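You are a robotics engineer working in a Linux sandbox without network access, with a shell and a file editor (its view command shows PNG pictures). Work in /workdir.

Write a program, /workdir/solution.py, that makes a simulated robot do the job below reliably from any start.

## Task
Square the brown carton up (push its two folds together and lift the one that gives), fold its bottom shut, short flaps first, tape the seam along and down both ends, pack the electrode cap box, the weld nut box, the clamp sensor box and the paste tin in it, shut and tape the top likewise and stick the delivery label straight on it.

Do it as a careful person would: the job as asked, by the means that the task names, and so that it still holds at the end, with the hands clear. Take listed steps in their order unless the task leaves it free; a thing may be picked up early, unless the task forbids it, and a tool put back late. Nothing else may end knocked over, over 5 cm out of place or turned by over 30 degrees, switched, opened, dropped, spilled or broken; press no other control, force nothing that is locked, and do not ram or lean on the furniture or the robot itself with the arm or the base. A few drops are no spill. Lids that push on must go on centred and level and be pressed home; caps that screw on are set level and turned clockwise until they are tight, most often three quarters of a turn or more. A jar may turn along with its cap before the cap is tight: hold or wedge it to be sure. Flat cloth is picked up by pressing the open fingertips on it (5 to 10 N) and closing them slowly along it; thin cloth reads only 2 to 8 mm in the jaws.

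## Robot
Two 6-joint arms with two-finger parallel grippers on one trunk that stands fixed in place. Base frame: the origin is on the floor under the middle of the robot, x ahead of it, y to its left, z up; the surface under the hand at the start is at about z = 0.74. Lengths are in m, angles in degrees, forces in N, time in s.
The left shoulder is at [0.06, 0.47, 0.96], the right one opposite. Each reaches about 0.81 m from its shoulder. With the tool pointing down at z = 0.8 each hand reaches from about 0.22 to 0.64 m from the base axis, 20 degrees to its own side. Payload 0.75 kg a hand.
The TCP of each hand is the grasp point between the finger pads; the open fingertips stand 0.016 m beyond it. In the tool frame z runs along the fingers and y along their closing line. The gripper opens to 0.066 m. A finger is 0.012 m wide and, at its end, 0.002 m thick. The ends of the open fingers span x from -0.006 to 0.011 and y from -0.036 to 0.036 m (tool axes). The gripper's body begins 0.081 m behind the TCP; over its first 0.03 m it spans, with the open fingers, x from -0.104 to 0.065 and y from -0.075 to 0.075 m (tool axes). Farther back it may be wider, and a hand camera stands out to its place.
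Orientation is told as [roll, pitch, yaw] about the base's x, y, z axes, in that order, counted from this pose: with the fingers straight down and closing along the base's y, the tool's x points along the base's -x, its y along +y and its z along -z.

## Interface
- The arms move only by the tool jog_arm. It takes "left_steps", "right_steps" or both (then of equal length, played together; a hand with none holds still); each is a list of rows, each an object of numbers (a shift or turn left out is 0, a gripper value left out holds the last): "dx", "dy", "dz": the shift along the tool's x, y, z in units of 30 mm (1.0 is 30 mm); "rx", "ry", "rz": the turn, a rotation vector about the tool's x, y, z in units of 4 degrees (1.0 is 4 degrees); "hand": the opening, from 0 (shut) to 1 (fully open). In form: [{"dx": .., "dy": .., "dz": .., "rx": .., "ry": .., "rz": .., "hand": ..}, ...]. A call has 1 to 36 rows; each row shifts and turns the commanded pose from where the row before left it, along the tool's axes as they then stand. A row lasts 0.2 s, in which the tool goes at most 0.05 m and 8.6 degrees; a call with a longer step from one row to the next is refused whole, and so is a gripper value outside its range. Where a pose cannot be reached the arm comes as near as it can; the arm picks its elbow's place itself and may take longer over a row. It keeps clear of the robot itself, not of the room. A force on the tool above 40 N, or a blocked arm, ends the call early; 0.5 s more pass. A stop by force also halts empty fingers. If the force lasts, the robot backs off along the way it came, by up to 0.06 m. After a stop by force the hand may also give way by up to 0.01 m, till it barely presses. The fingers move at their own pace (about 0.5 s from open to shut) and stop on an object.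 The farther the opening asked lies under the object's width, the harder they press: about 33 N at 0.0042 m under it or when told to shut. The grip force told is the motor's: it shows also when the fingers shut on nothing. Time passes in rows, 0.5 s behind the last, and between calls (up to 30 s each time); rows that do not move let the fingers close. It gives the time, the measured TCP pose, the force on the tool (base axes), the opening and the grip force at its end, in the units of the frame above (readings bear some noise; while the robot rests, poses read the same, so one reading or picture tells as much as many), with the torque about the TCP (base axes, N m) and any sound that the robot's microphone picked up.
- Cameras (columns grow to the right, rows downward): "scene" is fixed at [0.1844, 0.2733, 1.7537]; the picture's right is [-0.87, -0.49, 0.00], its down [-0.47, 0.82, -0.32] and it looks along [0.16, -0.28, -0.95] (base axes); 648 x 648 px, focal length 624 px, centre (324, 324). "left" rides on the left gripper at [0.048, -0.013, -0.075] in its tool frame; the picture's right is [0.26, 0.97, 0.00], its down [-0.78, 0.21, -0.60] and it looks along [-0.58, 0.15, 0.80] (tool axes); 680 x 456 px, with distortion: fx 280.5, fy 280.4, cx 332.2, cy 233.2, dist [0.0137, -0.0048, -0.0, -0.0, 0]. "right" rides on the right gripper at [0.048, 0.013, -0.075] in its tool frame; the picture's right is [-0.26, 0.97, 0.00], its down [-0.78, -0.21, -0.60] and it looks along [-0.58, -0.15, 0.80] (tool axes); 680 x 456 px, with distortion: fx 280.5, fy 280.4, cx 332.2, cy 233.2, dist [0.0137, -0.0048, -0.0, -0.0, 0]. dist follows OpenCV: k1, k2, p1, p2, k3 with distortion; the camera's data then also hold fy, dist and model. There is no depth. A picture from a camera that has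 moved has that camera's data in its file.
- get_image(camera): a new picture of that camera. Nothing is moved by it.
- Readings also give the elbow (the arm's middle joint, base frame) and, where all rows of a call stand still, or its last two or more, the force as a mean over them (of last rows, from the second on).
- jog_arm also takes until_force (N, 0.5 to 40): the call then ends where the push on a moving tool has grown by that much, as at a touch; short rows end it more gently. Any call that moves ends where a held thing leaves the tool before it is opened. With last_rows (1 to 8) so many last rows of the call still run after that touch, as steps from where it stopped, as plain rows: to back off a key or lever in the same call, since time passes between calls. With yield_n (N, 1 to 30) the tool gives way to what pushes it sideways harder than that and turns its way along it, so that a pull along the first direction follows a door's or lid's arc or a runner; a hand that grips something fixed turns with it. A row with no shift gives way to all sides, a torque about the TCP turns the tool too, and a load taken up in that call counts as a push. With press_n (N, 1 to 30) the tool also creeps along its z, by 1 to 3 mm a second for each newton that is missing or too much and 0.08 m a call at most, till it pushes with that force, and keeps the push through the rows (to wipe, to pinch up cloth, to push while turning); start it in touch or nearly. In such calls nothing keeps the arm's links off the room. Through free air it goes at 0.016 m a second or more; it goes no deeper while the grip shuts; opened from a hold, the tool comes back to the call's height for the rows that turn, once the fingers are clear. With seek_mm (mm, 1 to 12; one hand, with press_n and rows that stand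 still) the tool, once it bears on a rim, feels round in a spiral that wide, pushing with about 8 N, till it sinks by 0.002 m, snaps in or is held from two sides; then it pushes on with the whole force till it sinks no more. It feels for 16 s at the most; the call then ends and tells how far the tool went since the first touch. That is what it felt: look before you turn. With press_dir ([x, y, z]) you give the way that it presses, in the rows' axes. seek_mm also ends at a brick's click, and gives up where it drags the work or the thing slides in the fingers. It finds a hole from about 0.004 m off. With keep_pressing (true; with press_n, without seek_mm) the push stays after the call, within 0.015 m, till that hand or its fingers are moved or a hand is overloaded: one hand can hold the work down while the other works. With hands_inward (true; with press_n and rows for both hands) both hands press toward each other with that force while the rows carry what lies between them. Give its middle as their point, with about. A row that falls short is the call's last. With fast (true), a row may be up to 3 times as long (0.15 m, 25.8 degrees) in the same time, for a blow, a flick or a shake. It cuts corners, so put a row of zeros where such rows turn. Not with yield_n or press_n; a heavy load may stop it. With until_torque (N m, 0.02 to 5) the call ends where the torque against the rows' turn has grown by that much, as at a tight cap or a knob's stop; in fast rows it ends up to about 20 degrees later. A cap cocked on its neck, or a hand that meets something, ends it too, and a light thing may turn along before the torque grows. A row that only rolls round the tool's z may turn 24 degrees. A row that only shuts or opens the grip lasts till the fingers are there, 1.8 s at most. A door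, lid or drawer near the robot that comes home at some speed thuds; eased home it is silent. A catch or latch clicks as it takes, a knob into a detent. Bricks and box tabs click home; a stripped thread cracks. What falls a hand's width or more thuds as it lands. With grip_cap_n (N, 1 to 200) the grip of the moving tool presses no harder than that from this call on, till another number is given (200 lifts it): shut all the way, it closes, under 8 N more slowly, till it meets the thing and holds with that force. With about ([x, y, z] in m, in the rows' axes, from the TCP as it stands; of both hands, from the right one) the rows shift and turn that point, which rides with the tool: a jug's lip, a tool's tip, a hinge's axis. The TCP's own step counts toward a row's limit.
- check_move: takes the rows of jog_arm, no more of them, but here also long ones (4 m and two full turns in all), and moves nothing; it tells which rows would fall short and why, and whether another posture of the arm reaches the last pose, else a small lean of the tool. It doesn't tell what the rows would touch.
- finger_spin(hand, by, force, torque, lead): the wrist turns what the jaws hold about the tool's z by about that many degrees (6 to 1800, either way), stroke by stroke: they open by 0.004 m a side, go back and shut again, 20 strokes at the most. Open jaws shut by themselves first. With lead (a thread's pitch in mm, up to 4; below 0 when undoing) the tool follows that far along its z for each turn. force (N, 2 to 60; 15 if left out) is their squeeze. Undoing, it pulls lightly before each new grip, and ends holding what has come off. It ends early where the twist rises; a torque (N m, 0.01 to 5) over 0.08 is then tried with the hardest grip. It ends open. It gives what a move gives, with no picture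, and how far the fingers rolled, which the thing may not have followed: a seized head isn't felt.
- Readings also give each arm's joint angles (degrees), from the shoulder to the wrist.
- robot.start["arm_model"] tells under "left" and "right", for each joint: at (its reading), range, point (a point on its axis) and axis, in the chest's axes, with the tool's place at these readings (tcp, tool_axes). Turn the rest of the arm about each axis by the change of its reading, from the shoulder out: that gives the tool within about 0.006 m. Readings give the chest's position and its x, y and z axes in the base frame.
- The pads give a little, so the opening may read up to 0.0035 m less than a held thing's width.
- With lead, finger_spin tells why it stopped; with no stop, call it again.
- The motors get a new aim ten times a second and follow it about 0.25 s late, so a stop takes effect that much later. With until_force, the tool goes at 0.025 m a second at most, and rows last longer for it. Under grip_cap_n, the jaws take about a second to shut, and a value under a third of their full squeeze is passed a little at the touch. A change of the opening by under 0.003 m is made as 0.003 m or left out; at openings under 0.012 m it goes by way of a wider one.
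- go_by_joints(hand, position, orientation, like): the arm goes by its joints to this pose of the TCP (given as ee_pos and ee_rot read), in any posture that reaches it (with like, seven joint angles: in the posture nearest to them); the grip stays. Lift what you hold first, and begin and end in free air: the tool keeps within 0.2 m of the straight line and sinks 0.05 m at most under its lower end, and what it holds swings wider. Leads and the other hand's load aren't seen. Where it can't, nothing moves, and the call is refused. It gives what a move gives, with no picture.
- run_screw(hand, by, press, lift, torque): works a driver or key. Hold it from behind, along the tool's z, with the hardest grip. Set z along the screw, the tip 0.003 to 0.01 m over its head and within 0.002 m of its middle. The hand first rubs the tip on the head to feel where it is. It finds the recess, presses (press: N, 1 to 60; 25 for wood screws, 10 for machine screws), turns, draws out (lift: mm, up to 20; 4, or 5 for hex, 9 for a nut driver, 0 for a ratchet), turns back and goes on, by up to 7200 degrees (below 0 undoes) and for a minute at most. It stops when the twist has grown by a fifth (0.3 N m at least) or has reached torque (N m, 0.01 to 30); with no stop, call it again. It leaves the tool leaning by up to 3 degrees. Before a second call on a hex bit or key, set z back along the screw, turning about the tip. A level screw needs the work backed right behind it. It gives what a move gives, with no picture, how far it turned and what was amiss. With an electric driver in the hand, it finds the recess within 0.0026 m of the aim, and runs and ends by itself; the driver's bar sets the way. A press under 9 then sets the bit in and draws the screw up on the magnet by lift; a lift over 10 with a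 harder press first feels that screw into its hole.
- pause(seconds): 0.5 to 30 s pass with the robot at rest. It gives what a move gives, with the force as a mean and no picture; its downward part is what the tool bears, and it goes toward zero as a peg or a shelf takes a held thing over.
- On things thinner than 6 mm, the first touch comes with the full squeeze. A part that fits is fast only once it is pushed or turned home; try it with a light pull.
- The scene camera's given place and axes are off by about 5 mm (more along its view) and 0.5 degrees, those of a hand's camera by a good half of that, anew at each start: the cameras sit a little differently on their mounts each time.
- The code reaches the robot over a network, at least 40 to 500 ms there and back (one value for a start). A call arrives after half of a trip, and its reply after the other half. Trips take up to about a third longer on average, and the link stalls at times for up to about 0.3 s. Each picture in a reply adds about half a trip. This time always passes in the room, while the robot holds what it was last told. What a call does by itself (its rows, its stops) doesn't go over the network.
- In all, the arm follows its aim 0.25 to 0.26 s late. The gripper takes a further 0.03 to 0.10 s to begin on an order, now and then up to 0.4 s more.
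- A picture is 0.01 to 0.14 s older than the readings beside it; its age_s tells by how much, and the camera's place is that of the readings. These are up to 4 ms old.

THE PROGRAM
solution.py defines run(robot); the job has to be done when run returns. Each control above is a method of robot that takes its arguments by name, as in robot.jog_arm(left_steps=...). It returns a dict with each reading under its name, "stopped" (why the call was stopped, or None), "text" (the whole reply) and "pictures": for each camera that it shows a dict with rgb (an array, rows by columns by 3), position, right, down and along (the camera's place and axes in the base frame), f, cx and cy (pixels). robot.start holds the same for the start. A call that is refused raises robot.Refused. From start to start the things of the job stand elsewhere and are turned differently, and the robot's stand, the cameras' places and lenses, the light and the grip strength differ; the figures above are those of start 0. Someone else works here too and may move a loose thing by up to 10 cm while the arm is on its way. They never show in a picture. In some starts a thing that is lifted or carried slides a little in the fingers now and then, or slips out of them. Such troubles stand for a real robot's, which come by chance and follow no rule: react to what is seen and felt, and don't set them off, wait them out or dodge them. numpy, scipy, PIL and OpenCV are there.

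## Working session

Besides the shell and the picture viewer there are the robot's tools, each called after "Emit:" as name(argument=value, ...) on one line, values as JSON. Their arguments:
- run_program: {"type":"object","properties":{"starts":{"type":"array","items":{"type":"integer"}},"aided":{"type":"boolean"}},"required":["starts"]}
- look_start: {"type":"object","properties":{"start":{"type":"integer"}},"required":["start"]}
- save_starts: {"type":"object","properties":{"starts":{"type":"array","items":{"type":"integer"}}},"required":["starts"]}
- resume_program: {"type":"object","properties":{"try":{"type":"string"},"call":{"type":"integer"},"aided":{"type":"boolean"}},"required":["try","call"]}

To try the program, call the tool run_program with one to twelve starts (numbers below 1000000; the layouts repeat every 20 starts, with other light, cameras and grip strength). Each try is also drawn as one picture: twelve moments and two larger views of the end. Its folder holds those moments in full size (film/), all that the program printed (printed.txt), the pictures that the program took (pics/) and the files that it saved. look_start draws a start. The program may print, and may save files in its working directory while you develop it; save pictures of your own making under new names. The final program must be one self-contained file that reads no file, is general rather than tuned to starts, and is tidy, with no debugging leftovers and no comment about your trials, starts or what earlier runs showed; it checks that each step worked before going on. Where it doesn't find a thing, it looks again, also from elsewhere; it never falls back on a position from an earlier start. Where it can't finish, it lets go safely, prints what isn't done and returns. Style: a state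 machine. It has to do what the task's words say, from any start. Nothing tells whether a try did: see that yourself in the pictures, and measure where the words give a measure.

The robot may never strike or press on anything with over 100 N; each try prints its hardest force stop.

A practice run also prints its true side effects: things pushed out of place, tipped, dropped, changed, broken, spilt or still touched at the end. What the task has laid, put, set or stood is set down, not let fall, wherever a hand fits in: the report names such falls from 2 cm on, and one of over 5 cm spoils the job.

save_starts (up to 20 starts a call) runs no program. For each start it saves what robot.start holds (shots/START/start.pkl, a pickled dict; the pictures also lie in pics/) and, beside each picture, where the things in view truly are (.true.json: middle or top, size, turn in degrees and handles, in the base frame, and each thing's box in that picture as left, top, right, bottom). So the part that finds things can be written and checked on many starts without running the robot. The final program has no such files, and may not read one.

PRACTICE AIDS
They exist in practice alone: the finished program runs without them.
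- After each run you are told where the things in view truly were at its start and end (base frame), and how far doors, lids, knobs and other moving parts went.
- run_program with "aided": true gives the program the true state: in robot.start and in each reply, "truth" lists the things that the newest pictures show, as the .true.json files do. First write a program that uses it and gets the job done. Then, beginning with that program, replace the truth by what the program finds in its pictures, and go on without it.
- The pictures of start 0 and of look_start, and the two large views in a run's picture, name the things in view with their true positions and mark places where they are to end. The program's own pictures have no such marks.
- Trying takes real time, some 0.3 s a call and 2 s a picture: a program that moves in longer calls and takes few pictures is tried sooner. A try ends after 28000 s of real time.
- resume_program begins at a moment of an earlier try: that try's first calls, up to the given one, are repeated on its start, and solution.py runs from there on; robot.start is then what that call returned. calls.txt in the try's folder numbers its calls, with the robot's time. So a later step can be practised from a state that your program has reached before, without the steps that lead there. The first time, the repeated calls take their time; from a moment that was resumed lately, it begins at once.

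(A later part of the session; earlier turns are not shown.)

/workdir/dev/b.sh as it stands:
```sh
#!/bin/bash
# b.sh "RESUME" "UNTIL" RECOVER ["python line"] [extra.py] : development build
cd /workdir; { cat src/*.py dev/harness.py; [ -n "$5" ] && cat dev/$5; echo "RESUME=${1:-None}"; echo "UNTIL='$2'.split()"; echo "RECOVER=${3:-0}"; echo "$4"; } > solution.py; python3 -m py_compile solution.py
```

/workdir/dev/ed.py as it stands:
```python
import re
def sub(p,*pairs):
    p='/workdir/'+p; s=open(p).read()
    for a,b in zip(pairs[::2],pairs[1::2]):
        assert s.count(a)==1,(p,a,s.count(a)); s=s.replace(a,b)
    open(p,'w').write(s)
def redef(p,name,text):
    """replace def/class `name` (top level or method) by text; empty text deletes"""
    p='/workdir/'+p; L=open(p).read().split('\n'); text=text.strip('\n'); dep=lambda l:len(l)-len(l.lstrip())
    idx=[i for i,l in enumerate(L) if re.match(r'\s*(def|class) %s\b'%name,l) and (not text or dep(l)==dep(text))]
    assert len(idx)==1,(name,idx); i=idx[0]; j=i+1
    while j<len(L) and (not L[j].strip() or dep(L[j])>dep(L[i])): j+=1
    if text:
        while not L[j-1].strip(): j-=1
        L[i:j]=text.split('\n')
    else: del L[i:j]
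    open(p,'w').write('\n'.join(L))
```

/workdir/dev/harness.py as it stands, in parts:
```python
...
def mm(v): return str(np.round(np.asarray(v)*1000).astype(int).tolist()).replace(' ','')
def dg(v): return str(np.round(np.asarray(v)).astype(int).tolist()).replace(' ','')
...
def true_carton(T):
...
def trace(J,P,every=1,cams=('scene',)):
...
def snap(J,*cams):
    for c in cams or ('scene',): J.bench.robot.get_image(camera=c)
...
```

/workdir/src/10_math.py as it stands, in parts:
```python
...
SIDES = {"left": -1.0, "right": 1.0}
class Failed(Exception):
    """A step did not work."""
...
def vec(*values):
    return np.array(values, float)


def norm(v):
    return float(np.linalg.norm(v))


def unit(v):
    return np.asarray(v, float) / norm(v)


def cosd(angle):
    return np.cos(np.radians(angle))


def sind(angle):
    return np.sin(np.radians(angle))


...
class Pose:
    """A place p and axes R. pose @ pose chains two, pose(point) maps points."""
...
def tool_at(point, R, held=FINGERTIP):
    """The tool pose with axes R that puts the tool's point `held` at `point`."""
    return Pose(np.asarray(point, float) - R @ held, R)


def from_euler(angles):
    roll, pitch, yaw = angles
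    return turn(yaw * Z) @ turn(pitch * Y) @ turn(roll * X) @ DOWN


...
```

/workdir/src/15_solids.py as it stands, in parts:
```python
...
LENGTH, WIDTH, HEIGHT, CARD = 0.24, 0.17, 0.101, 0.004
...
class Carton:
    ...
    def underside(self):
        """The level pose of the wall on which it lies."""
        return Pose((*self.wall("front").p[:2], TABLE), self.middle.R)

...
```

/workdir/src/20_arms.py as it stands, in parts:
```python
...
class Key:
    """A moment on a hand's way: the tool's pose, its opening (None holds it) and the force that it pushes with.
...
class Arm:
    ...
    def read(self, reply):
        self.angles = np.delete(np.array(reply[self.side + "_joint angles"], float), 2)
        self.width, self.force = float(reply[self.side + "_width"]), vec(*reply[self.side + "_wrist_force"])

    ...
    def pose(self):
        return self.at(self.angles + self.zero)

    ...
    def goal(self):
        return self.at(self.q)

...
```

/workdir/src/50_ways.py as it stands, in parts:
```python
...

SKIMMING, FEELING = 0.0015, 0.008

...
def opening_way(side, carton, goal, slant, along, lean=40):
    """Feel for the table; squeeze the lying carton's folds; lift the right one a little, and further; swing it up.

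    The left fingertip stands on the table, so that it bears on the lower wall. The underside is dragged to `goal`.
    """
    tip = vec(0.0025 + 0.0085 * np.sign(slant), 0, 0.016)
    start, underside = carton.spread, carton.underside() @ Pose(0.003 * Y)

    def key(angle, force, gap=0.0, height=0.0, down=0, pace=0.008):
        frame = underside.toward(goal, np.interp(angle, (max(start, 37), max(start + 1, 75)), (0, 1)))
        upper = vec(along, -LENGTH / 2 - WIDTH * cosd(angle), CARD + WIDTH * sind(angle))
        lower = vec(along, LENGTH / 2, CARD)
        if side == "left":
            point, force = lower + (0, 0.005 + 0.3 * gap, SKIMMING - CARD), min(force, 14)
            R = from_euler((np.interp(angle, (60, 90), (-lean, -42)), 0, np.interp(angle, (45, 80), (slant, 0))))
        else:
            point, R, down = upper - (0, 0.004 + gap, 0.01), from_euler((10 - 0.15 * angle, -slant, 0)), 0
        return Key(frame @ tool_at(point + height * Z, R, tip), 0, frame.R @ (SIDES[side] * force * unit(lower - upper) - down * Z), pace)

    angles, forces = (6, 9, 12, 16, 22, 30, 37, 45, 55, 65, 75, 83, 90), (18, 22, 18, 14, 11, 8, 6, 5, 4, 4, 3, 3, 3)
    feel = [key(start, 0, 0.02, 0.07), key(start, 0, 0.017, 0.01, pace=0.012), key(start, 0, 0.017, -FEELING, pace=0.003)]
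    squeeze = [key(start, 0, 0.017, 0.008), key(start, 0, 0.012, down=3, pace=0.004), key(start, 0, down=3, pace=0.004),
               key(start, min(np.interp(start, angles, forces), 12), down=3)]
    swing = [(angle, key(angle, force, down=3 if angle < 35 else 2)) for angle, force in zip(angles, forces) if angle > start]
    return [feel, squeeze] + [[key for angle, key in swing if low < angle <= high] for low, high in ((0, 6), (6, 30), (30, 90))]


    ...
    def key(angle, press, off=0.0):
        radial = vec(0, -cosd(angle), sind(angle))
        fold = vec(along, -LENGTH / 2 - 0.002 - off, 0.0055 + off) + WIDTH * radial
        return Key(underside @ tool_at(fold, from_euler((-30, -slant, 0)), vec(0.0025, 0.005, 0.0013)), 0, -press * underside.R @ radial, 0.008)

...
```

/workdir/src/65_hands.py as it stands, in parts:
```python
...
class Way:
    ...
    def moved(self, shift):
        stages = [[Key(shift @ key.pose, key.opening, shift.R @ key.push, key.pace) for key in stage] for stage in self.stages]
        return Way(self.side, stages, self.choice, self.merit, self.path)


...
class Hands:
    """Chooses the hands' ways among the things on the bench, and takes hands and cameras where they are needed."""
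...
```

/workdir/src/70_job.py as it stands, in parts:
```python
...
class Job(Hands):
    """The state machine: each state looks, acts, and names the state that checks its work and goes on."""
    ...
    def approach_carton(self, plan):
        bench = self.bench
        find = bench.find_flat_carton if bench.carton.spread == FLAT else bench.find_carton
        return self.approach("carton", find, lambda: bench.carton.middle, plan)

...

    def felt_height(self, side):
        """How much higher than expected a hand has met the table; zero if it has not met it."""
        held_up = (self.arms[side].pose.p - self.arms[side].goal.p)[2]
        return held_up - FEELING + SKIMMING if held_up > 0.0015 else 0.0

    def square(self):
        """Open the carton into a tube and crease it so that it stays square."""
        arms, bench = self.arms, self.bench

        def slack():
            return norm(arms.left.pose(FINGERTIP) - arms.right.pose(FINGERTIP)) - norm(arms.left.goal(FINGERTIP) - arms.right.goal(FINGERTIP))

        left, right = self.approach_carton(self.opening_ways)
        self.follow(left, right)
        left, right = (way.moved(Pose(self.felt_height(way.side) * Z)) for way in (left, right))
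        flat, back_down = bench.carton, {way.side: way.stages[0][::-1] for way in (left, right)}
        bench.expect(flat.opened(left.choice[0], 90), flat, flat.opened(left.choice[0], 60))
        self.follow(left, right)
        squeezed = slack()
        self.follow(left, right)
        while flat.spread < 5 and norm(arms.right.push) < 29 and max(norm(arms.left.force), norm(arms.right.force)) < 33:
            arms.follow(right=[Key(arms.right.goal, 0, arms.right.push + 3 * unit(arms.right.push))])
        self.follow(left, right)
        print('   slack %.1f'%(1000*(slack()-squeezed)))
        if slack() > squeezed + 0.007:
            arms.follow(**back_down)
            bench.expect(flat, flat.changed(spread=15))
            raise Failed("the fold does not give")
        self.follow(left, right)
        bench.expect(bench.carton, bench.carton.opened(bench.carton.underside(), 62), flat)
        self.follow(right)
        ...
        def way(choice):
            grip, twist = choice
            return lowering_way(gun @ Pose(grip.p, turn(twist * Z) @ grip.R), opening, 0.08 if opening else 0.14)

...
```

```bash
cd /workdir; python3 - <<'EOF'
exec(open('/workdir/dev/ed.py').read())
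sub('src/50_ways.py',"SKIMMING, FEELING = 0.0015, 0.008","SKIMMING = 0.0015")
sub('src/50_ways.py',"key(start, 0, 0.017, 0.01, pace=0.012), key(start, 0, 0.017, -FEELING, pace=0.003)]","key(start, 0, 0.017, 0.01, pace=0.012), key(start, 0, 0.017, 0, pace=0.003)]")
redef('src/70_job.py','felt_height','''    def feel_table(self, way):
        """Lower a hand from just over the table till it is held up; gives its way, shifted to the height felt."""
        arm = self.arms[way.side]
        start = arm.goal
        for depth in (0.003, 0.006, 0.009, 0.012):
            self.arms.follow(**{way.side: [Key(start + -depth * Z, pace=0.002)]})
            print('   feel',way.side,depth,np.round(1000*(arm.pose.p-arm.goal.p),1),arm.force)
            if (arm.pose.p - arm.goal.p)[2] > 0.002:
                return way.moved(Pose(((arm.pose.p - start.p)[2] + SKIMMING) * Z))
        raise Failed(f"the {way.side} hand does not meet the table")
''')
sub('src/70_job.py',"""        left, right = (way.moved(Pose(self.felt_height(way.side) * Z)) for way in (left, right))
""","""        left, right = self.feel_table(left), self.feel_table(right)
""")
sub('src/70_job.py',"""        while flat.spread < 5 and norm(arms.right.push) < 29 and max(norm(arms.left.force), norm(arms.right.force)) < 33:
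            arms.follow(right=[Key(arms.right.goal, 0, arms.right.push + 3 * unit(arms.right.push))])
""","")
EOF
grep -n "FEELING" src/*.py; cat > dev/x11.py <<'EOF'
_sq=Job.square
def _square(self):
    fo=Hands.follow; n=[0]; P=self.robot
    def follow(s,*ways):
        n[0]+=1
        undo=trace(s,P,1,('scene',)) if n[0] in (2,3,4) else lambda:0
        try: fo(s,*ways)
        finally: undo()
        if n[0]==5: snap(s); print(true_carton(P.truth)); raise SystemExit
    Hands.follow=follow
    try: return _sq(self)
    finally: Hands.follow=fo
Job.square=_square
EOF
dev/b.sh None "stand" 0 "" x11.py
```

```text
(no output)
```

Emit:
run_program(starts=[2,3,4,5,6,8], aided=true)

```text
start 2: the program ran to its end; ended at 183 s after 84 calls; force stops 0; side effects: spares right is still touched; spares left is still touched; picture: runs/096_start2/film.png
truly, at the start (base frame, m): brown carton middle [0.331, -0.177, 0.742], turned -93.0 degrees; electrode cap box middle [0.298, 0.134, 0.754], turned -10.0 degrees; brown carton inside top [0.287, -0.175, 0.828], turned -93.0 degrees; weld nut box middle [0.321, -0.009, 0.759], turned 0.0 degrees; clamp sensor box middle [0.426, 0.026, 0.757], turned -85.0 degrees; paste tin middle [0.398, 0.235, 0.758], turned -150.0 degrees; delivery label middle [0.599, 0.028, 0.815], turned -77.0 degrees; brown carton left wall middle [0.333, -0.142, 0.749], turned to 2.0 degrees (shut 90.0, open 0.0); brown carton left top flap middle [0.423, -0.147, 0.749], turned to 0.0 degrees (shut 90.0, open 0.0); brown carton front top flap middle [0.425, -0.183, 0.742], turned to 0.0 degrees (shut 90.0, open 0.0); brown carton left bottom flap middle [0.244, -0.137, 0.749], turned to 0.0 degrees (shut 90.0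, open 0.0); brown carton front bottom flap middle [0.238, -0.172, 0.742], turned to 0.0 degrees (shut 90.0, open 0.0); brown carton back wall middle [0.322, -0.347, 0.752], turned to 178.0 degrees (shut 90.0, open 0.0); brown carton back top flap middle [0.416, -0.352, 0.752], turned to 0.0 degrees (shut 90.0, open 0.0); brown carton back bottom flap middle [0.228, -0.342, 0.752], turned to 0.0 degrees (shut 90.0, open 0.0); label feeder middle [0.624, 0.034, 0.777], turned -77.0 degrees
truly, at the end (base frame, m): brown carton middle [0.345, -0.2, 0.742], turned -94.0 degrees; electrode cap box middle [0.298, 0.134, 0.754], turned -10.0 degrees; brown carton inside top [0.3, -0.196, 0.829], turned -94.0 degrees; weld nut box middle [0.439, 0.081, 0.759], turned 0.0 degrees; clamp sensor box middle [0.276, 0.24, 0.757], turned 180.0 degrees; paste tin middle [0.398, 0.235, 0.758], turned -150.0 degrees; delivery label middle [0.599, 0.028, 0.815], turned -77.0 degrees; brown carton left wall middle [0.354, -0.081, 0.829], turned to 88.1 degrees (shut 90.0, open 0.0); brown carton right wall middle [0.335, -0.324, 0.829], turned to 88.1 degrees (shut 90.0, open 0.0); brown carton left bottom flap middle [0.264, -0.074, 0.829], turned to 0.0 degrees (shut 90.0, open 0.0); brown carton right bottom flap middle [0.245, -0.317, 0.828], turned to -0.0 degrees (shut 90.0, open 0.0); brown carton back wall middle [0.344, -0.205, 0.916], turned to 91.9 degrees (shut 90.0, open 0.0); brown carton left top flap middle [0.443, -0.088, 0.83], turned to 0.0 degrees (shut 90.0, open 0.0); brown carton right top flap middle [0.425, -0.331, 0.829], turned to -0.0 degrees (shut 90.0, open 0.0); brown carton back bottom flap middle [0.25, -0.198, 0.916], turned to 0.0 degrees (shut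 90.0, open 0.0); brown carton front bottom flap middle [0.251, -0.192, 0.742], turned to 0.1 degrees (shut 90.0, open 0.0)
truly, parts that move: brown carton left wall turns from 90 (shut) to 0 (open) degrees: 2 at the start, 2 to 88.1 on the way, 88.1 at the end; brown carton left top flap turns from 90 (shut) to 0 (open) degrees: 0 at the start, 0 to 0 on the way, 0 at the end; brown carton front top flap turns from 90 (shut) to 0 (open) degrees: 0 at the start, 0 to 0 on the way, 0 at the end; brown carton left bottom flap turns from 90 (shut) to 0 (open) degrees: 0 at the start, 0 to 0 on the way, 0 at the end; brown carton front bottom flap turns from 90 (shut) to 0 (open) degrees: 0 at the start, 0 to 0.1 on the way, 0.1 at the end; brown carton back wall turns from 90 (shut) to 0 (open) degrees: 178 at the start, 91.9 to 178 on the way, 91.9 at the end; brown carton back top flap turns from 90 (shut) to 0 (open) degrees: 0 at the start, 0 to 0 on the way, 0 at the end; brown carton back bottom flap turns from 90 (shut) to 0 (open) degrees: 0 at the start, 0 to 0 on the way, 0 at the end

start 3: the program ran to its end; ended at 233 s after 85 calls; force stops 0; side effects: spares right is still touched; spares left is still touched; picture: runs/096_start3/film.png
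truly, at the start (base frame, m): brown carton middle [0.498, -0.149, 0.742], turned -102.0 degrees; electrode cap box middle [0.34, 0.07, 0.754], turned -29.0 degrees; brown carton inside top [0.455, -0.139, 0.828], turned -102.0 degrees; weld nut box middle [0.461, 0.052, 0.759], turned 93.0 degrees; clamp sensor box middle [0.491, 0.183, 0.757], turned -98.0 degrees; paste tin middle [0.407, 0.206, 0.758], turned 131.0 degrees; delivery label middle [0.65, 0.08, 0.815], turned -78.0 degrees; brown carton left bottom flap middle [0.418, -0.095, 0.749], turned to 0.0 degrees (shut 90.0, open 0.0); brown carton front bottom flap middle [0.406, -0.129, 0.742], turned to 0.0 degrees (shut 90.0, open 0.0); brown carton back bottom flap middle [0.37, -0.295, 0.752], turned to 0.0 degrees (shut 90.0, open 0.0); brown carton left wall middle [0.506, -0.114, 0.749], turned to 2.0 degrees (shut 90.0, open 0.0); brown carton back wall middle [0.462, -0.315, 0.752], turned to 178.0 degrees (shut 90.0, open 0.0); brown carton left top flap middle [0.593, -0.133, 0.749], turned to 0.0 degrees (shut 90.0, open 0.0); brown carton front top flap middle [0.59, -0.169, 0.742], turned to 0.0 degrees (shut 90.0, open 0.0); brown carton back top flap middle [0.554, -0.335, 0.752], turned to 0.0 degrees (shut 90.0, open 0.0); label feeder middle [0.676, 0.085, 0.777], turned -78.0 degrees
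truly, at the end (base frame, m): brown carton middle [0.384, -0.189, 0.743], turned -98.0 degrees; electrode cap box middle [0.273, 0.12, 0.754], turned 180.0 degrees; weld nut box middle [0.273, 0.199, 0.759], turned 0.0 degrees; clamp sensor box middle [0.491, 0.183, 0.757], turned -98.0 degrees; paste tin middle [0.407, 0.206, 0.758], turned 131.0 degrees; delivery label middle [0.65, 0.08, 0.815], turned -78.0 degrees; brown carton left wall middle [0.4, -0.069, 0.831], turned to 89.5 degrees (shut 90.0, open 0.0); brown carton right wall middle [0.367, -0.311, 0.829], turned to 89.5 degrees (shut 90.0, open 0.0); brown carton left bottom flap middle [0.311, -0.057, 0.831], turned to 0.0 degrees (shut 90.0, open 0.0); brown carton right bottom flap middle [0.278, -0.298, 0.828], turned to -0.0 degrees (shut 90.0, open 0.0); brown carton back wall middle [0.383, -0.191, 0.916], turned to 90.5 degrees (shut 90.0, open 0.0); brown carton right top flap middle [0.456, -0.323, 0.828], turned to -0.0 degrees (shut 90.0, open 0.0); brown carton front bottom flap middle [0.291, -0.176, 0.743], turned to 0.0 degrees (shut 90.0, open 0.0); brown carton left top flap middle [0.489, -0.081, 0.831], turned to 0.0 degrees (shut 90.0, open 0.0); brown carton back bottom flap middle [0.29, -0.179, 0.916], turned to 0.0 degrees (shut 90.0, open 0.0); brown carton back top flap middle [0.476, -0.204, 0.916], turned to 0.0 degrees (shut 90.0, open 0.0)
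truly, parts that move: brown carton left bottom flap turns from 90 (shut) to 0 (open) degrees: 0 at the start, 0 to 0 on the way, 0 at the end; brown carton front bottom flap turns from 90 (shut) to 0 (open) degrees: 0 at the start, 0 to 0 on the way, 0 at the end; brown carton back bottom flap turns from 90 (shut) to 0 (open) degrees: 0 at the start, 0 to 0 on the way, 0 at the end; brown carton left wall turns from 90 (shut) to 0 (open) degrees: 2 at the start, 2 to 89.5 on the way, 89.5 at the end; brown carton back wall turns from 90 (shut) to 0 (open) degrees: 178 at the start, 90.5 to 178 on the way, 90.5 at the end; brown carton left top flap turns from 90 (shut) to 0 (open) degrees: 0 at the start, 0 to 0 on the way, 0 at the end; brown carton front top flap turns from 90 (shut) to 0 (open) degrees: 0 at the start, 0 to 0 on the way, 0 at the end; brown carton back top flap turns from 90 (shut) to 0 (open) degrees: 0 at the start, 0 to 0 on the way, 0 at the end

start 4: the program ran to its end; ended at 202 s after 86 calls; force stops 0; side effects: spares right is still touched; spares left is still touched; picture: runs/096_start4/film.png
truly, at the start (base frame, m): brown carton middle [0.385, -0.115, 0.742], turned -90.0 degrees; electrode cap box middle [0.474, 0.271, 0.754], turned -18.0 degrees; brown carton inside top [0.34, -0.115, 0.828], turned -90.0 degrees; weld nut box middle [0.335, 0.27, 0.759], turned -117.0 degrees; clamp sensor box middle [0.438, 0.105, 0.757], turned -178.0 degrees; paste tin middle [0.569, -0.02, 0.758], turned -154.0 degrees; delivery label middle [0.55, 0.125, 0.815], turned -90.0 degrees; label feeder middle [0.576, 0.125, 0.777], turned -90.0 degrees; brown carton left bottom flap middle [0.295, -0.08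, 0.749], turned to 0.0 degrees (shut 90.0, open 0.0); brown carton left wall middle [0.385, -0.08, 0.749], turned to 2.0 degrees (shut 90.0, open 0.0); brown carton front bottom flap middle [0.291, -0.115, 0.742], turned to 0.0 degrees (shut 90.0, open 0.0); brown carton left top flap middle [0.475, -0.08, 0.749], turned to 0.0 degrees (shut 90.0, open 0.0); brown carton front top flap middle [0.479, -0.115, 0.742], turned to 0.0 degrees (shut 90.0, open 0.0); brown carton back bottom flap middle [0.291, -0.285, 0.752], turned to 0.0 degrees (shut 90.0, open 0.0); brown carton back wall middle [0.385, -0.285, 0.752], turned to 178.0 degrees (shut 90.0, open 0.0); brown carton back top flap middle [0.479, -0.285, 0.752], turned to 0.0 degrees (shut 90.0, open 0.0)
truly, at the end (base frame, m): brown carton middle [0.375, -0.188, 0.742], turned -89.0 degrees; electrode cap box middle [0.474, 0.271, 0.754], turned -18.0 degrees; weld nut box middle [0.335, 0.27, 0.759], turned -117.0 degrees; clamp sensor box middle [0.271, 0.201, 0.757], turned 120.0 degrees; paste tin middle [0.234, 0.055, 0.758], turned -64.0 degrees; delivery label middle [0.55, 0.125, 0.815], turned -90.0 degrees; brown carton left wall middle [0.373, -0.065, 0.829], turned to 90.6 degrees (shut 90.0, open 0.0); brown carton right wall middle [0.376, -0.309, 0.829], turned to 90.6 degrees (shut 90.0, open 0.0); brown carton left bottom flap middle [0.283, -0.066, 0.829], turned to 0.0 degrees (shut 90.0, open 0.0); brown carton right bottom flap middle [0.286, -0.31, 0.828], turned to -0.0 degrees (shut 90.0, open 0.0); brown carton back wall middle [0.375, -0.186, 0.916], turned to 89.4 degrees (shut 90.0, open 0.0); brown carton right top flap middle [0.466, -0.308, 0.828], turned to -0.0 degrees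 (shut 90.0, open 0.0); brown carton left top flap middle [0.463, -0.064, 0.829], turned to 0.0 degrees (shut 90.0, open 0.0); brown carton front bottom flap middle [0.281, -0.189, 0.742], turned to 0.1 degrees (shut 90.0, open 0.0); brown carton back bottom flap middle [0.281, -0.188, 0.916], turned to 0.0 degrees (shut 90.0, open 0.0); brown carton back top flap middle [0.468, -0.185, 0.916], turned to 0.0 degrees (shut 90.0, open 0.0)
truly, parts that move: brown carton left bottom flap turns from 90 (shut) to 0 (open) degrees: 0 at the start, 0 to 0 on the way, 0 at the end; brown carton left wall turns from 90 (shut) to 0 (open) degrees: 2 at the start, 2 to 90.6 on the way, 90.6 at the end; brown carton front bottom flap turns from 90 (shut) to 0 (open) degrees: 0 at the start, 0 to 0.1 on the way, 0.1 at the end; brown carton left top flap turns from 90 (shut) to 0 (open) degrees: 0 at the start, 0 to 0 on the way, 0 at the end; brown carton front top flap turns from 90 (shut) to 0 (open) degrees: 0 at the start, 0 to 0 on the way, 0 at the end; brown carton back bottom flap turns from 90 (shut) to 0 (open) degrees: 0 at the start, 0 to 0 on the way, 0 at the end; brown carton back wall turns from 90 (shut) to 0 (open) degrees: 178 at the start, 89.4 to 178 on the way, 89.4 at the end; brown carton back top flap turns from 90 (shut) to 0 (open) degrees: 0 at the start, 0 to 0 on the way, 0 at the end

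start 5: the program ran to its end; ended at 208 s after 85 calls; force stops 0; side effects: spares right is still touched; spares left is still touched; picture: runs/096_start5/film.png
truly, at the start (base frame, m): brown carton middle [0.385, -0.215, 0.742], turned -90.0 degrees; electrode cap box middle [0.3, -0.025, 0.754], turned -2.0 degrees; brown carton inside top [0.34, -0.215, 0.828], turned -90.0 degrees; weld nut box middle [0.356, 0.17, 0.759], turned 100.0 degrees; clamp sensor box middle [0.428, 0.061, 0.757], turned -50.0 degrees; paste tin middle [0.451, 0.16, 0.758], turned 171.0 degrees; delivery label middle [0.55, 0.025, 0.815], turned -90.0 degrees; brown carton left wall middle [0.385, -0.18, 0.749], turned to 2.0 degrees (shut 90.0, open 0.0); brown carton front bottom flap middle [0.291, -0.215, 0.742], turned to 0.0 degrees (shut 90.0, open 0.0); brown carton left bottom flap middle [0.295, -0.18, 0.749], turned to 0.0 degrees (shut 90.0, open 0.0); brown carton back wall middle [0.385, -0.385, 0.752], turned to 178.0 degrees (shut 90.0, open 0.0); brown carton back bottom flap middle [0.291, -0.385, 0.752], turned to 0.0 degrees (shut 90.0, open 0.0); brown carton front top flap middle [0.479, -0.215, 0.742], turned to 0.0 degrees (shut 90.0, open 0.0); brown carton left top flap middle [0.475, -0.18, 0.749], turned to 0.0 degrees (shut 90.0, open 0.0); brown carton back top flap middle [0.479, -0.385, 0.752], turned to 0.0 degrees (shut 90.0, open 0.0); leaflet middle [0.719, -0.32, 0.873], turned -90.0 degrees
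truly, at the end (base frame, m): brown carton middle [0.383, -0.23, 0.742], turned -89.0 degrees; electrode cap box middle [0.279, 0.243, 0.754], turned 30.0 degrees; brown carton inside top [0.338, -0.231, 0.829], turned -89.0 degrees; weld nut box middle [0.356, 0.17, 0.759], turned 100.0 degrees; clamp sensor box middle [0.279, 0.124, 0.757], turned -90.0 degrees; paste tin middle [0.451, 0.16, 0.758], turned 171.0 degrees; delivery label middle [0.55, 0.025, 0.815], turned -90.0 degrees; brown carton left wall middle [0.381, -0.109, 0.829], turned to 89.3 degrees (shut 90.0, open 0.0); brown carton right wall middle [0.384, -0.353, 0.829], turned to 89.3 degrees (shut 90.0, open 0.0); brown carton left bottom flap middle [0.291, -0.11, 0.829], turned to 0.0 degrees (shut 90.0, open 0.0); brown carton right bottom flap middle [0.295, -0.354, 0.828], turned to -0.0 degrees (shut 90.0, open 0.0); brown carton back wall middle [0.383, -0.232, 0.916], turned to 90.7 degrees (shut 90.0, open 0.0); brown carton left top flap middle [0.471, -0.108, 0.829], turned to 0.0 degrees (shut 90.0, open 0.0); brown carton front bottom flap middle [0.289, -0.231, 0.742], turned to 0.0 degrees (shut 90.0, open 0.0); brown carton back bottom flap middle [0.289, -0.233, 0.916], turned to 0.0 degrees (shut 90.0, open 0.0); brown carton back top flap middle [0.477, -0.231, 0.916], turned to 0.0 degrees (shut 90.0, open 0.0)
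truly, parts that move: brown carton left wall turns from 90 (shut) to 0 (open) degrees: 2 at the start, 2 to 89.3 on the way, 89.3 at the end; brown carton front bottom flap turns from 90 (shut) to 0 (open) degrees: 0 at the start, 0 to 0 on the way, 0 at the end; brown carton left bottom flap turns from 90 (shut) to 0 (open) degrees: 0 at the start, 0 to 0 on the way, 0 at the end; brown carton back wall turns from 90 (shut) to 0 (open) degrees: 178 at the start, 90.7 to 178 on the way, 90.7 at the end; brown carton back bottom flap turns from 90 (shut) to 0 (open) degrees: 0 at the start, 0 to 0 on the way, 0 at the end; brown carton front top flap turns from 90 (shut) to 0 (open) degrees: 0 at the start, 0 to 0 on the way, 0 at the end; brown carton left top flap turns from 90 (shut) to 0 (open) degrees: 0 at the start, 0 to 0 on the way, 0 at the end; brown carton back top flap turns from 90 (shut) to 0 (open) degrees: 0 at the start, 0 to 0 on the way, 0 at the end

start 6: the program ran to its end; ended at 180 s after 76 calls; force stops 0; side effects: spares right is still touched; spares left is still touched; picture: runs/096_start6/film.png
truly, at the start (base frame, m): brown carton middle [0.359, -0.142, 0.742], turned -101.0 degrees; electrode cap box middle [0.257, 0.066, 0.754], turned -17.0 degrees; brown carton inside top [0.316, -0.133, 0.828], turned -101.0 degrees; weld nut box middle [0.326, 0.215, 0.759], turned 121.0 degrees; clamp sensor box middle [0.407, 0.067, 0.757], turned 77.0 degrees; paste tin middle [0.394, 0.308, 0.758], turned 78.0 degrees; delivery label middle [0.512, 0.096, 0.815], turned -108.0 degrees; brown carton left bottom flap middle [0.278, -0.09, 0.749], turned to 0.0 degrees (shut 90.0, open 0.0); brown carton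 front bottom flap middle [0.267, -0.124, 0.742], turned to 0.0 degrees (shut 90.0, open 0.0); brown carton left wall middle [0.366, -0.107, 0.749], turned to 2.0 degrees (shut 90.0, open 0.0); label feeder middle [0.537, 0.088, 0.777], turned -108.0 degrees; brown carton back bottom flap middle [0.235, -0.291, 0.752], turned to 0.0 degrees (shut 90.0, open 0.0); brown carton left top flap middle [0.454, -0.125, 0.749], turned to 0.0 degrees (shut 90.0, open 0.0); brown carton back wall middle [0.327, -0.309, 0.752], turned to 178.0 degrees (shut 90.0, open 0.0); brown carton front top flap middle [0.452, -0.16, 0.742], turned to 0.0 degrees (shut 90.0, open 0.0); brown carton back top flap middle [0.419, -0.327, 0.752], turned to 0.0 degrees (shut 90.0, open 0.0)
truly, at the end (base frame, m): brown carton middle [0.365, -0.188, 0.743], turned -95.0 degrees; electrode cap box middle [0.257, 0.066, 0.754], turned -17.0 degrees; brown carton inside top [0.32, -0.185, 0.829], turned -95.0 degrees; weld nut box middle [0.326, 0.215, 0.759], turned 121.0 degrees; clamp sensor box middle [0.243, 0.164, 0.757], turned 176.0 degrees; paste tin middle [0.394, 0.308, 0.758], turned 78.0 degrees; delivery label middle [0.512, 0.096, 0.815], turned -108.0 degrees; brown carton left wall middle [0.374, -0.067, 0.83], turned to 89.6 degrees (shut 90.0, open 0.0); brown carton left bottom flap middle [0.285, -0.059, 0.83], turned to -1.2 degrees (shut 90.0, open 0.0); brown carton right wall middle [0.355, -0.31, 0.829], turned to 89.6 degrees (shut 90.0, open 0.0); brown carton right bottom flap middle [0.265, -0.303, 0.828], turned to 0.6 degrees (shut 90.0, open 0.0); brown carton back wall middle [0.365, -0.19, 0.916], turned to 90.4 degrees (shut 90.0, open 0.0); brown carton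 right top flap middle [0.445, -0.318, 0.828], turned to -0.0 degrees (shut 90.0, open 0.0); brown carton front bottom flap middle [0.271, -0.18, 0.743], turned to 1.2 degrees (shut 90.0, open 0.0); brown carton left top flap middle [0.464, -0.075, 0.83], turned to 0.0 degrees (shut 90.0, open 0.0); brown carton back bottom flap middle [0.271, -0.182, 0.916], turned to 0.7 degrees (shut 90.0, open 0.0)
truly, parts that move: brown carton left bottom flap turns from 90 (shut) to 0 (open) degrees: 0 at the start, -2.7 to 0 on the way, -1.2 at the end; brown carton front bottom flap turns from 90 (shut) to 0 (open) degrees: 0 at the start, 0 to 3.3 on the way, 1.2 at the end; brown carton left wall turns from 90 (shut) to 0 (open) degrees: 2 at the start, 2 to 89.6 on the way, 89.6 at the end; brown carton back bottom flap turns from 90 (shut) to 0 (open) degrees: 0 at the start, 0 to 6 on the way, 0.7 at the end; brown carton left top flap turns from 90 (shut) to 0 (open) degrees: 0 at the start, 0 to 0 on the way, 0 at the end; brown carton back wall turns from 90 (shut) to 0 (open) degrees: 178 at the start, 90.4 to 178 on the way, 90.4 at the end; brown carton front top flap turns from 90 (shut) to 0 (open) degrees: 0 at the start, 0 to 0 on the way, 0 at the end; brown carton back top flap turns from 90 (shut) to 0 (open) degrees: 0 at the start, 0 to 0 on the way, 0 at the end

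start 8: the program ran to its end; ended at 173 s after 77 calls; force stops 0; side effects: none; picture: runs/096_start8/film.png
truly, at the start (base frame, m): brown carton middle [0.458, -0.188, 0.742], turned -84.0 degrees; electrode cap box middle [0.464, 0.015, 0.754], turned 10.0 degrees; brown carton inside top [0.413, -0.192, 0.828], turned -84.0 degrees; weld nut box middle [0.34, 0.215, 0.759], turned -165.0 degrees; clamp sensor box middle [0.403, 0.118, 0.757], turned -150.0 degrees; paste tin middle [0.544, 0.246, 0.758], turned -75.0 degrees; delivery label middle [0.615, 0.034, 0.815], turned -69.0 degrees; brown carton left bottom flap middle [0.365, -0.162, 0.749], turned to 0.0 degrees (shut 90.0, open 0.0); brown carton front bottom flap middle [0.364, -0.197, 0.742], turned to 0.0 degrees (shut 90.0, open 0.0); brown carton left wall middle [0.454, -0.153, 0.749], turned to 2.0 degrees (shut 90.0, open 0.0); brown carton left top flap middle [0.544, -0.144, 0.749], turned to 0.0 degrees (shut 90.0, open 0.0); brown carton back bottom flap middle [0.381, -0.366, 0.752], turned to 0.0 degrees (shut 90.0, open 0.0); brown carton front top flap middle [0.551, -0.178, 0.742], turned to 0.0 degrees (shut 90.0, open 0.0); label feeder middle [0.639, 0.043, 0.777], turned -69.0 degrees; brown carton back wall middle [0.474, -0.357, 0.752], turned to 178.0 degrees (shut 90.0, open 0.0); brown carton back top flap middle [0.568, -0.348, 0.752], turned to 0.0 degrees (shut 90.0, open 0.0)
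truly, at the end (base frame, m): brown carton middle [0.458, -0.178, 0.742], turned -86.0 degrees; electrode cap box middle [0.274, 0.122, 0.754], turned 90.0 degrees; brown carton inside top [0.413, -0.181, 0.828], turned -86.0 degrees; weld nut box middle [0.34, 0.215, 0.759], turned -165.0 degrees; clamp sensor box middle [0.403, 0.118, 0.757], turned -150.0 degrees; paste tin middle [0.544, 0.246, 0.758], turned -75.0 degrees; delivery label middle [0.615, 0.034, 0.815], turned -69.0 degrees; red tape gun middle [0.531, -0.588, 0.769], turned -7.0 degrees; brown carton left wall middle [0.455, -0.143, 0.749], turned to 2.0 degrees (shut 90.0, open 0.0); brown carton left top flap middle [0.545, -0.137, 0.749], turned to 0.0 degrees (shut 90.0, open 0.0); brown carton left bottom flap middle [0.366, -0.149, 0.749], turned to 0.1 degrees (shut 90.0, open 0.0); brown carton right wall middle [0.473, -0.383, 0.745], turned to 2.0 degrees (shut 90.0, open 0.0); label feeder middle [0.639, 0.043, 0.777], turned -69.0 degrees; brown carton front top flap middle [0.551, -0.171, 0.742], turned to 0.3 degrees (shut 90.0, open 0.0); brown carton right top flap middle [0.562, -0.376, 0.745], turned to 0.3 degrees (shut 90.0, open 0.0); brown carton front bottom flap middle [0.364, -0.185, 0.742], turned to 0.3 degrees (shut 90.0, open 0.0)
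truly, parts that move: brown carton left bottom flap turns from 90 (shut) to 0 (open) degrees: 0 at the start, 0 to 0.1 on the way, 0.1 at the end; brown carton front bottom flap turns from 90 (shut) to 0 (open) degrees: 0 at the start, 0 to 0.3 on the way, 0.3 at the end; brown carton left wall turns from 90 (shut) to 0 (open) degrees: 2 at the start, 2 to 2 on the way, 2 at the end; brown carton left top flap turns from 90 (shut) to 0 (open) degrees: 0 at the start, 0 to 0 on the way, 0 at the end; brown carton back bottom flap turns from 90 (shut) to 0 (open) degrees: 0 at the start, 0 to 0.1 on the way, 0.1 at the end; brown carton front top flap turns from 90 (shut) to 0 (open) degrees: 0 at the start, 0 to 0.3 on the way, 0.3 at the end; brown carton back wall turns from 90 (shut) to 0 (open) degrees: 178 at the start, 178 to 178 on the way, 178 at the end; brown carton back top flap turns from 90 (shut) to 0 (open) degrees: 0 at the start, 0 to 0 on the way, 0 at the end
```

```bash
cd /workdir; for s in 2 3 4 5 6 8; do echo "=== $s"; sed -n '/== square/,$p' runs/096_start$s/log.txt | grep -v "^end\|== sq" | sed 's/ w0.0//g; s/^ *//' | cut -c1-150 | awk '!/ k[0-2] / || n++>2' ; done
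```

```text
=== 2
#54 enter l 1.0 (P[340,-205,740][180,0,177],0,-0.01,40) r 1.0 (P[340,-205,740][180,0,177],0,-0.01)
#59 t158 flat_carton ok (330,-261,-3.3) sp2 [0,0,0,0] | (326,-262,-3.1) z747 sp2.0
feel left 0.003 [-0.  -0.4  2.8] [-6.6  8.6  9.3]
feel right 0.003 [ 0.2 -0.3  2.9] [-3.4 -1.8 14.7]
#70 k3 l[329,-40,754] e[-6,-2,-1] F[-5,18,6] r[310,-466,760] e[-1,3,1] F[3,-11,4] (328,-257,-3.6) z746 sp2.0
#72 k0 l[329,-39,753] e[-6,-2,-2] F[-1,18,5] r[308,-466,769] e[-3,2,0] F[6,-18,-9] (326,-256,-4.1) z751 sp2.0
#74 k0 l[329,-39,753] e[-6,-2,-2] F[-2,20,5] r[307,-464,778] e[-4,3,0] F[2,-20,-8] (326,-256,-4.3) z756 sp8.1
#76 k1 l[329,-40,754] e[-6,-2,-1] F[-5,22,6] r[307,-462,787] e[-3,3,0] F[-2,-16,-9] (326,-255,-4.3) z760 sp11.1
#78 k2 l[329,-40,754] e[-6,-2,-1] F[-4,20,4] r[310,-460,798] e[-1,2,0] F[-2,-13,-8] (328,-254,-3.8) z766 sp15.1
#80 k3 l[330,-40,754] e[-5,-2,-1] F[-1,12,2] r[311,-455,815] e[0,1,0] F[-1,-11,-7] (329,-252,-3.8) z774 sp20.7
#82 k4 l[331,-40,753] e[-5,-2,-2] F[1,6,2] r[311,-445,837] e[0,1,0] F[0,-7,-7] (329,-247,-3.8) z784 sp28.9
slack 3.2
(344,-202,-4.5) z829 sp88.1
=== 3
#55 enter l 0.2 (P[380,-190,740][180,0,175],30,-0.03,40) r 1.0 (P[380,-190,740][180,0,175],0,-0.01)
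#60 t195 flat_carton ok (489,-230,-12.3) sp2 [0,0,0,0] | (480,-232,-12.4) z747 sp2.0
feel left 0.003 [1.8 1.1 3.6] [-12.   11.3   8.8]
feel right 0.003 [-0.4 -1.   3.6] [-3.5 -1.7 13.1]
#71 k3 l[508,-3,756] e[-5,-1,0] F[-10,23,7] r[438,-427,761] e[1,4,2] F[-10,-12,4] (482,-226,-12.5) z747 sp2.0
#73 k0 l[508,-3,756] e[-4,-1,0] F[-8,25,7] r[438,-427,769] e[0,4,0] F[-5,-16,-8] (483,-226,-12.3) z751 sp2.0
#75 k0 l[510,-2,756] e[-3,0,0] F[-9,24,7] r[440,-425,780] e[2,5,2] F[-6,-21,-6] (484,-224,-12.5) z756 sp8.7
#77 k1 l[510,-2,755] e[-3,0,0] F[-4,21,7] r[440,-423,789] e[2,5,1] F[-3,-17,-7] (484,-223,-13.0) z761 sp11.5
#79 k2 l[509,-3,755] e[-4,-1,0] F[0,18,5] r[440,-422,799] e[1,3,0] F[0,-13,-6] (484,-223,-12.5) z766 sp15.4
#81 k3 l[508,-4,755] e[-4,-2,-1] F[-4,17,4] r[441,-417,817] e[1,2,1] F[-3,-11,-6] (484,-221,-12.5) z775 sp21.4
#83 k4 l[509,-4,755] e[-4,-2,-1] F[5,5,2] r[443,-408,838] e[0,0,1] F[-4,-8,-4] (485,-217,-12.4) z785 sp29.5
slack 3.0
(384,-190,-7.5) z829 sp89.5
=== 4
#54 enter l 1.0 (P[380,-190,740][180,0,180],0,-0.03,40) r 1.0 (P[380,-190,740][180,0,180],0,-0.01)
#61 t179 flat_carton ok (394,-203,-0.4) sp2 [0,0,0,0] | (385,-200,0.0) z747 sp2.0
feel left 0.003 [ 1.8 -1.   4. ] [-5.   7.1  9.8]
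feel right 0.003 [-1.8  0.2  3.6] [-4.9 -1.4 14.7]
#72 k3 l[365,20,755] e[-3,-1,-2] F[-7,19,6] r[383,-407,759] e[-2,4,0] F[0,-12,2] (385,-196,0.0) z747 sp2.0
#74 k0 l[365,20,755] e[-3,-1,-2] F[-6,21,7] r[383,-407,770] e[-2,4,0] F[-1,-18,-9] (385,-196,0.0) z752 sp2.0
#76 k0 l[365,20,755] e[-3,-1,-2] F[-7,22,7] r[384,-405,780] e[-1,4,1] F[-1,-22,-7] (386,-194,0.0) z757 sp9.1
#78 k1 l[365,20,755] e[-2,-1,-1] F[-6,21,6] r[385,-403,788] e[0,4,1] F[0,-17,-6] (386,-194,0.2) z761 sp11.9
#80 k2 l[365,20,755] e[-2,-1,-1] F[-6,19,4] r[385,-401,799] e[-1,3,0] F[-1,-14,-6] (386,-192,0.2) z766 sp15.6
#82 k3 l[365,19,755] e[-2,-2,-1] F[-6,15,4] r[386,-396,816] e[1,3,1] F[-1,-10,-5] (386,-190,0.2) z775 sp21.7
#84 k4 l[365,19,755] e[-3,-2,-1] F[-4,11,4] r[386,-386,837] e[0,2,0] F[0,-8,-6] (386,-186,0.7) z785 sp29.3
slack 2.0
(375,-187,0.9) z829 sp90.6
=== 5
#54 enter l 0.8 (P[380,-240,740][180,0,179],0,-0.03,40) r 1.0 (P[380,-240,740][180,0,179],0,-0.01)
#59 t172 flat_carton ok (382,-302,-0.6) sp2 [0,0,0,0] | (385,-300,0.0) z747 sp2.0
feel left 0.003 [-1.7 -0.3  2.4] [-6.4  9.6  6.5]
feel right 0.003 [ 0.3 -0.2  1.4] [-1.1 -0.5  7.7]
feel right 0.006 [ 0.4 -0.5  4.5] [-6.5  1.  17.6]
#71 k3 l[351,-79,753] e[-5,-1,-2] F[-7,22,5] r[370,-507,756] e[-2,3,-1] F[5,-12,-6] (384,-293,0.2) z747 sp2.0
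#73 k0 l[353,-79,754] e[-4,-1,-1] F[-4,20,5] r[369,-506,768] e[-3,4,0] F[5,-19,-6] (382,-292,0.2) z752 sp5.9
#75 k0 l[356,-77,753] e[-1,1,-2] F[-4,22,4] r[369,-502,777] e[-3,6,1] F[4,-21,-5] (380,-290,0.2) z757 sp8.9
#77 k1 l[357,-76,753] e[1,2,-2] F[-7,23,5] r[369,-500,785] e[-3,6,0] F[6,-18,-4] (381,-289,0.5) z761 sp11.8
#79 k2 l[354,-78,753] e[-2,0,-2] F[-2,16,2] r[369,-500,797] e[-3,4,0] F[4,-15,-5] (380,-290,0.2) z767 sp15.7
#81 k3 l[354,-79,753] e[-3,-1,-2] F[-1,13,2] r[369,-495,813] e[-3,2,-1] F[0,-10,-4] (380,-287,0.7) z775 sp21.4
#83 k4 l[353,-80,754] e[-4,-2,-1] F[-5,13,3] r[371,-485,835] e[-1,2,0] F[-1,-8,-6] (382,-282,0.9) z785 sp29.4
slack 1.2
(383,-231,0.9) z829 sp89.2
=== 6
#46 enter l 0.9 (P[361,-190,740][180,0,175],-15,-0.03,33) r 1.0 (P[361,-190,740][180,0,175],0,-0.01)
#51 t156 flat_carton ok (344,-227,-11.0) sp2 [0,0,0,0] | (343,-225,-11.0) z747 sp2.0
feel left 0.003 [ 1.1 -0.4  5. ] [-8.1 10.2  7.8]
feel right 0.003 [0.4 0.1 2.7] [-1.2 -2.4 20.8]
#62 k3 l[347,-5,757] e[-7,-3,-1] F[-2,18,6] r[298,-428,759] e[1,2,1] F[-9,-12,5] (344,-224,-11.0) z747 sp2.0
#64 k0 l[348,-5,757] e[-6,-3,-1] F[-8,24,6] r[299,-428,769] e[1,1,1] F[-3,-17,-9] (344,-223,-11.0) z752 sp2.0
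#66 k0 l[348,-5,757] e[-6,-4,-1] F[-4,20,4] r[300,-426,778] e[2,2,0] F[-5,-19,-9] (345,-222,-11.0) z756 sp8.5
#68 k1 l[348,-5,757] e[-6,-4,-1] F[-4,21,5] r[300,-424,786] e[2,2,-1] F[-2,-16,-12] (345,-221,-11.0) z760 sp8.3 b[1,-3,4,0]
#70 k2 l[348,-5,758] e[-6,-4,-1] F[-2,20,6] r[298,-424,796] e[0,-1,-2] F[-4,-14,-14] (344,-221,-10.8) z767 sp6.8 b[3,-5,6,-3]
#72 k3 l[349,-5,758] e[-5,-4,0] F[0,12,3] r[301,-418,814] e[1,-1,-1] F[-3,-11,-9] (347,-218,-10.2) z775 sp18.3 b[3,0,1,-2]
#74 k4 l[349,-5,758] e[-5,-4,0] F[-6,12,3] r[302,-407,835] e[0,-1,-1] F[-1,-8,-8] (347,-214,-10.9) z785 sp28.0
slack 2.3
(365,-189,-4.2) z829 sp89.6
=== 8
#44 enter l 0.8 (P[380,-217,740][180,0,-175],0,-0.01,40) r 1.0 (P[380,-217,740][180,0,-175],0,-0.01)
#49 t145 flat_carton ok (472,-272,5.4) sp2 [0,0,0,0] | (466,-272,5.7) z747 sp2.0
feel left 0.003 [0.8 0.1 2.2] [-8.6  8.8  6.4]
feel right 0.003 [ 0.3 -1.   1.4] [ 0.4 -0.1  5.7]
feel right 0.006 [-0.3 -0.6  4.1] [-2.9 -1.3 13.6]
#61 k3 l[444,-49,754] e[0,1,0] F[-8,21,7] r[482,-473,756] e[-3,7,-1] F[7,-12,-7] (465,-261,4.3) z747 sp2.0
#63 k0 l[444,-49,753] e[0,1,-1] F[-12,26,7] r[480,-474,768] e[-4,6,1] F[11,-18,-7] (464,-262,4.1) z753 sp2.0
#65 k0 l[444,-49,753] e[0,1,-1] F[-5,19,8] r[478,-473,774] e[-6,5,-2] F[7,-22,-6] (464,-262,4.3) z747 sp2.0
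#67 k1 l[444,-50,753] e[0,1,-1] F[0,-1,0] r[477,-482,777] e[-7,-5,-7] F[8,-1,-7] (464,-263,4.3) z747 sp2.0
#69 k2 l[444,-50,754] e[0,0,0] F[0,-1,-1] r[478,-489,789] e[-5,-16,-8] F[7,0,-7] (464,-263,4.3) z747 sp2.0
#71 k3 l[446,-47,753] e[3,3,-2] F[-1,0,1] r[477,-493,804] e[-6,-26,-9] F[2,0,-8] (464,-262,4.3) z747 sp2.0
#73 k4 l[453,-42,753] e[10,8,-1] F[0,-4,0] r[479,-492,827] e[-4,-36,-7] F[-1,0,-7] (464,-262,4.3) z747 sp2.0
slack 47.1
FAILED #74 the fold does not give ['_square', 'square']
(464,-262,4.3) z747 sp2.0
```

```bash
cd /workdir; sed -n 78,86p runs/096_start8/calls.txt | cut -c1-250; cat > dev/x12.py <<'EOF'
def exp(self):
    arms,bench=self.arms,self.bench; P=self.robot
    left,right=self.approach_carton(self.opening_ways)
    self.follow(left,right)
    l2,r2=self.feel_table(left),self.feel_table(right)
    dz={'left':(l2.stages[0][0].pose.p-left.stages[0][0].pose.p)[2],'right':(r2.stages[0][0].pose.p-right.stages[0][0].pose.p)[2]}
    tip=vec(0.0025,0,0.016)
    for roll,depth in ((30,0.010),(10,0.010),(22,0.010),(38,0.008),(30,0.010)):
        self.arms.follow(left=[l2.stages[0][0]],right=[r2.stages[0][0]])
        c=bench.carton; u=c.underside()@Pose(0.003*Y)
        def rk(angle,force,gap=0,height=0):
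            upper=vec(-0.01,-LENGTH/2-WIDTH*cosd(angle),CARD+WIDTH*sind(angle)); lower=vec(-0.01,LENGTH/2,CARD)
            point=upper-(0,0.004+gap-0.01*sind(roll-10),depth-dz['right']-height)
            return Key(u@tool_at(point,from_euler((roll,0,0)),tip),0,u.R@(force*unit(lower-upper)),0.004)
        def lk(f):
            k=l2.stages[0][-1]; return Key(k.pose,0,u.R@vec(0,-min(f,14),-3),0.004)
        arms.follow(left=l2.stages[0][:3],right=[rk(2.5,0,0.017,0.008),rk(2.5,0,0.012),rk(2.5,0)])
        arms.follow(left=[lk(8),lk(8)],right=[rk(2.5,8),rk(6,8)])
        for f in (8,11,14,17,20):
            arms.follow(left=[lk(f)],right=[rk(6,f)]); snap(self)
            print('roll',roll,f,*['%s e%s F%s'%(s[0],mm(arms[s].pose.p-arms[s].goal.p),dg(arms[s].force)) for s in SIDES],true_carton(P.truth))
            if P.truth['brown carton left wall']['now']>4: break
        arms.follow(left=[lk(8),lk(0)],right=[rk(2.5,6),rk(2.5,0,0.017)])
        snap(self); print('  back',true_carton(P.truth))
Job.exp=exp
EOF
dev/b.sh "('091_start12',45,'exp')" "" 0 "" x12.py
```

```text
(no output)
```

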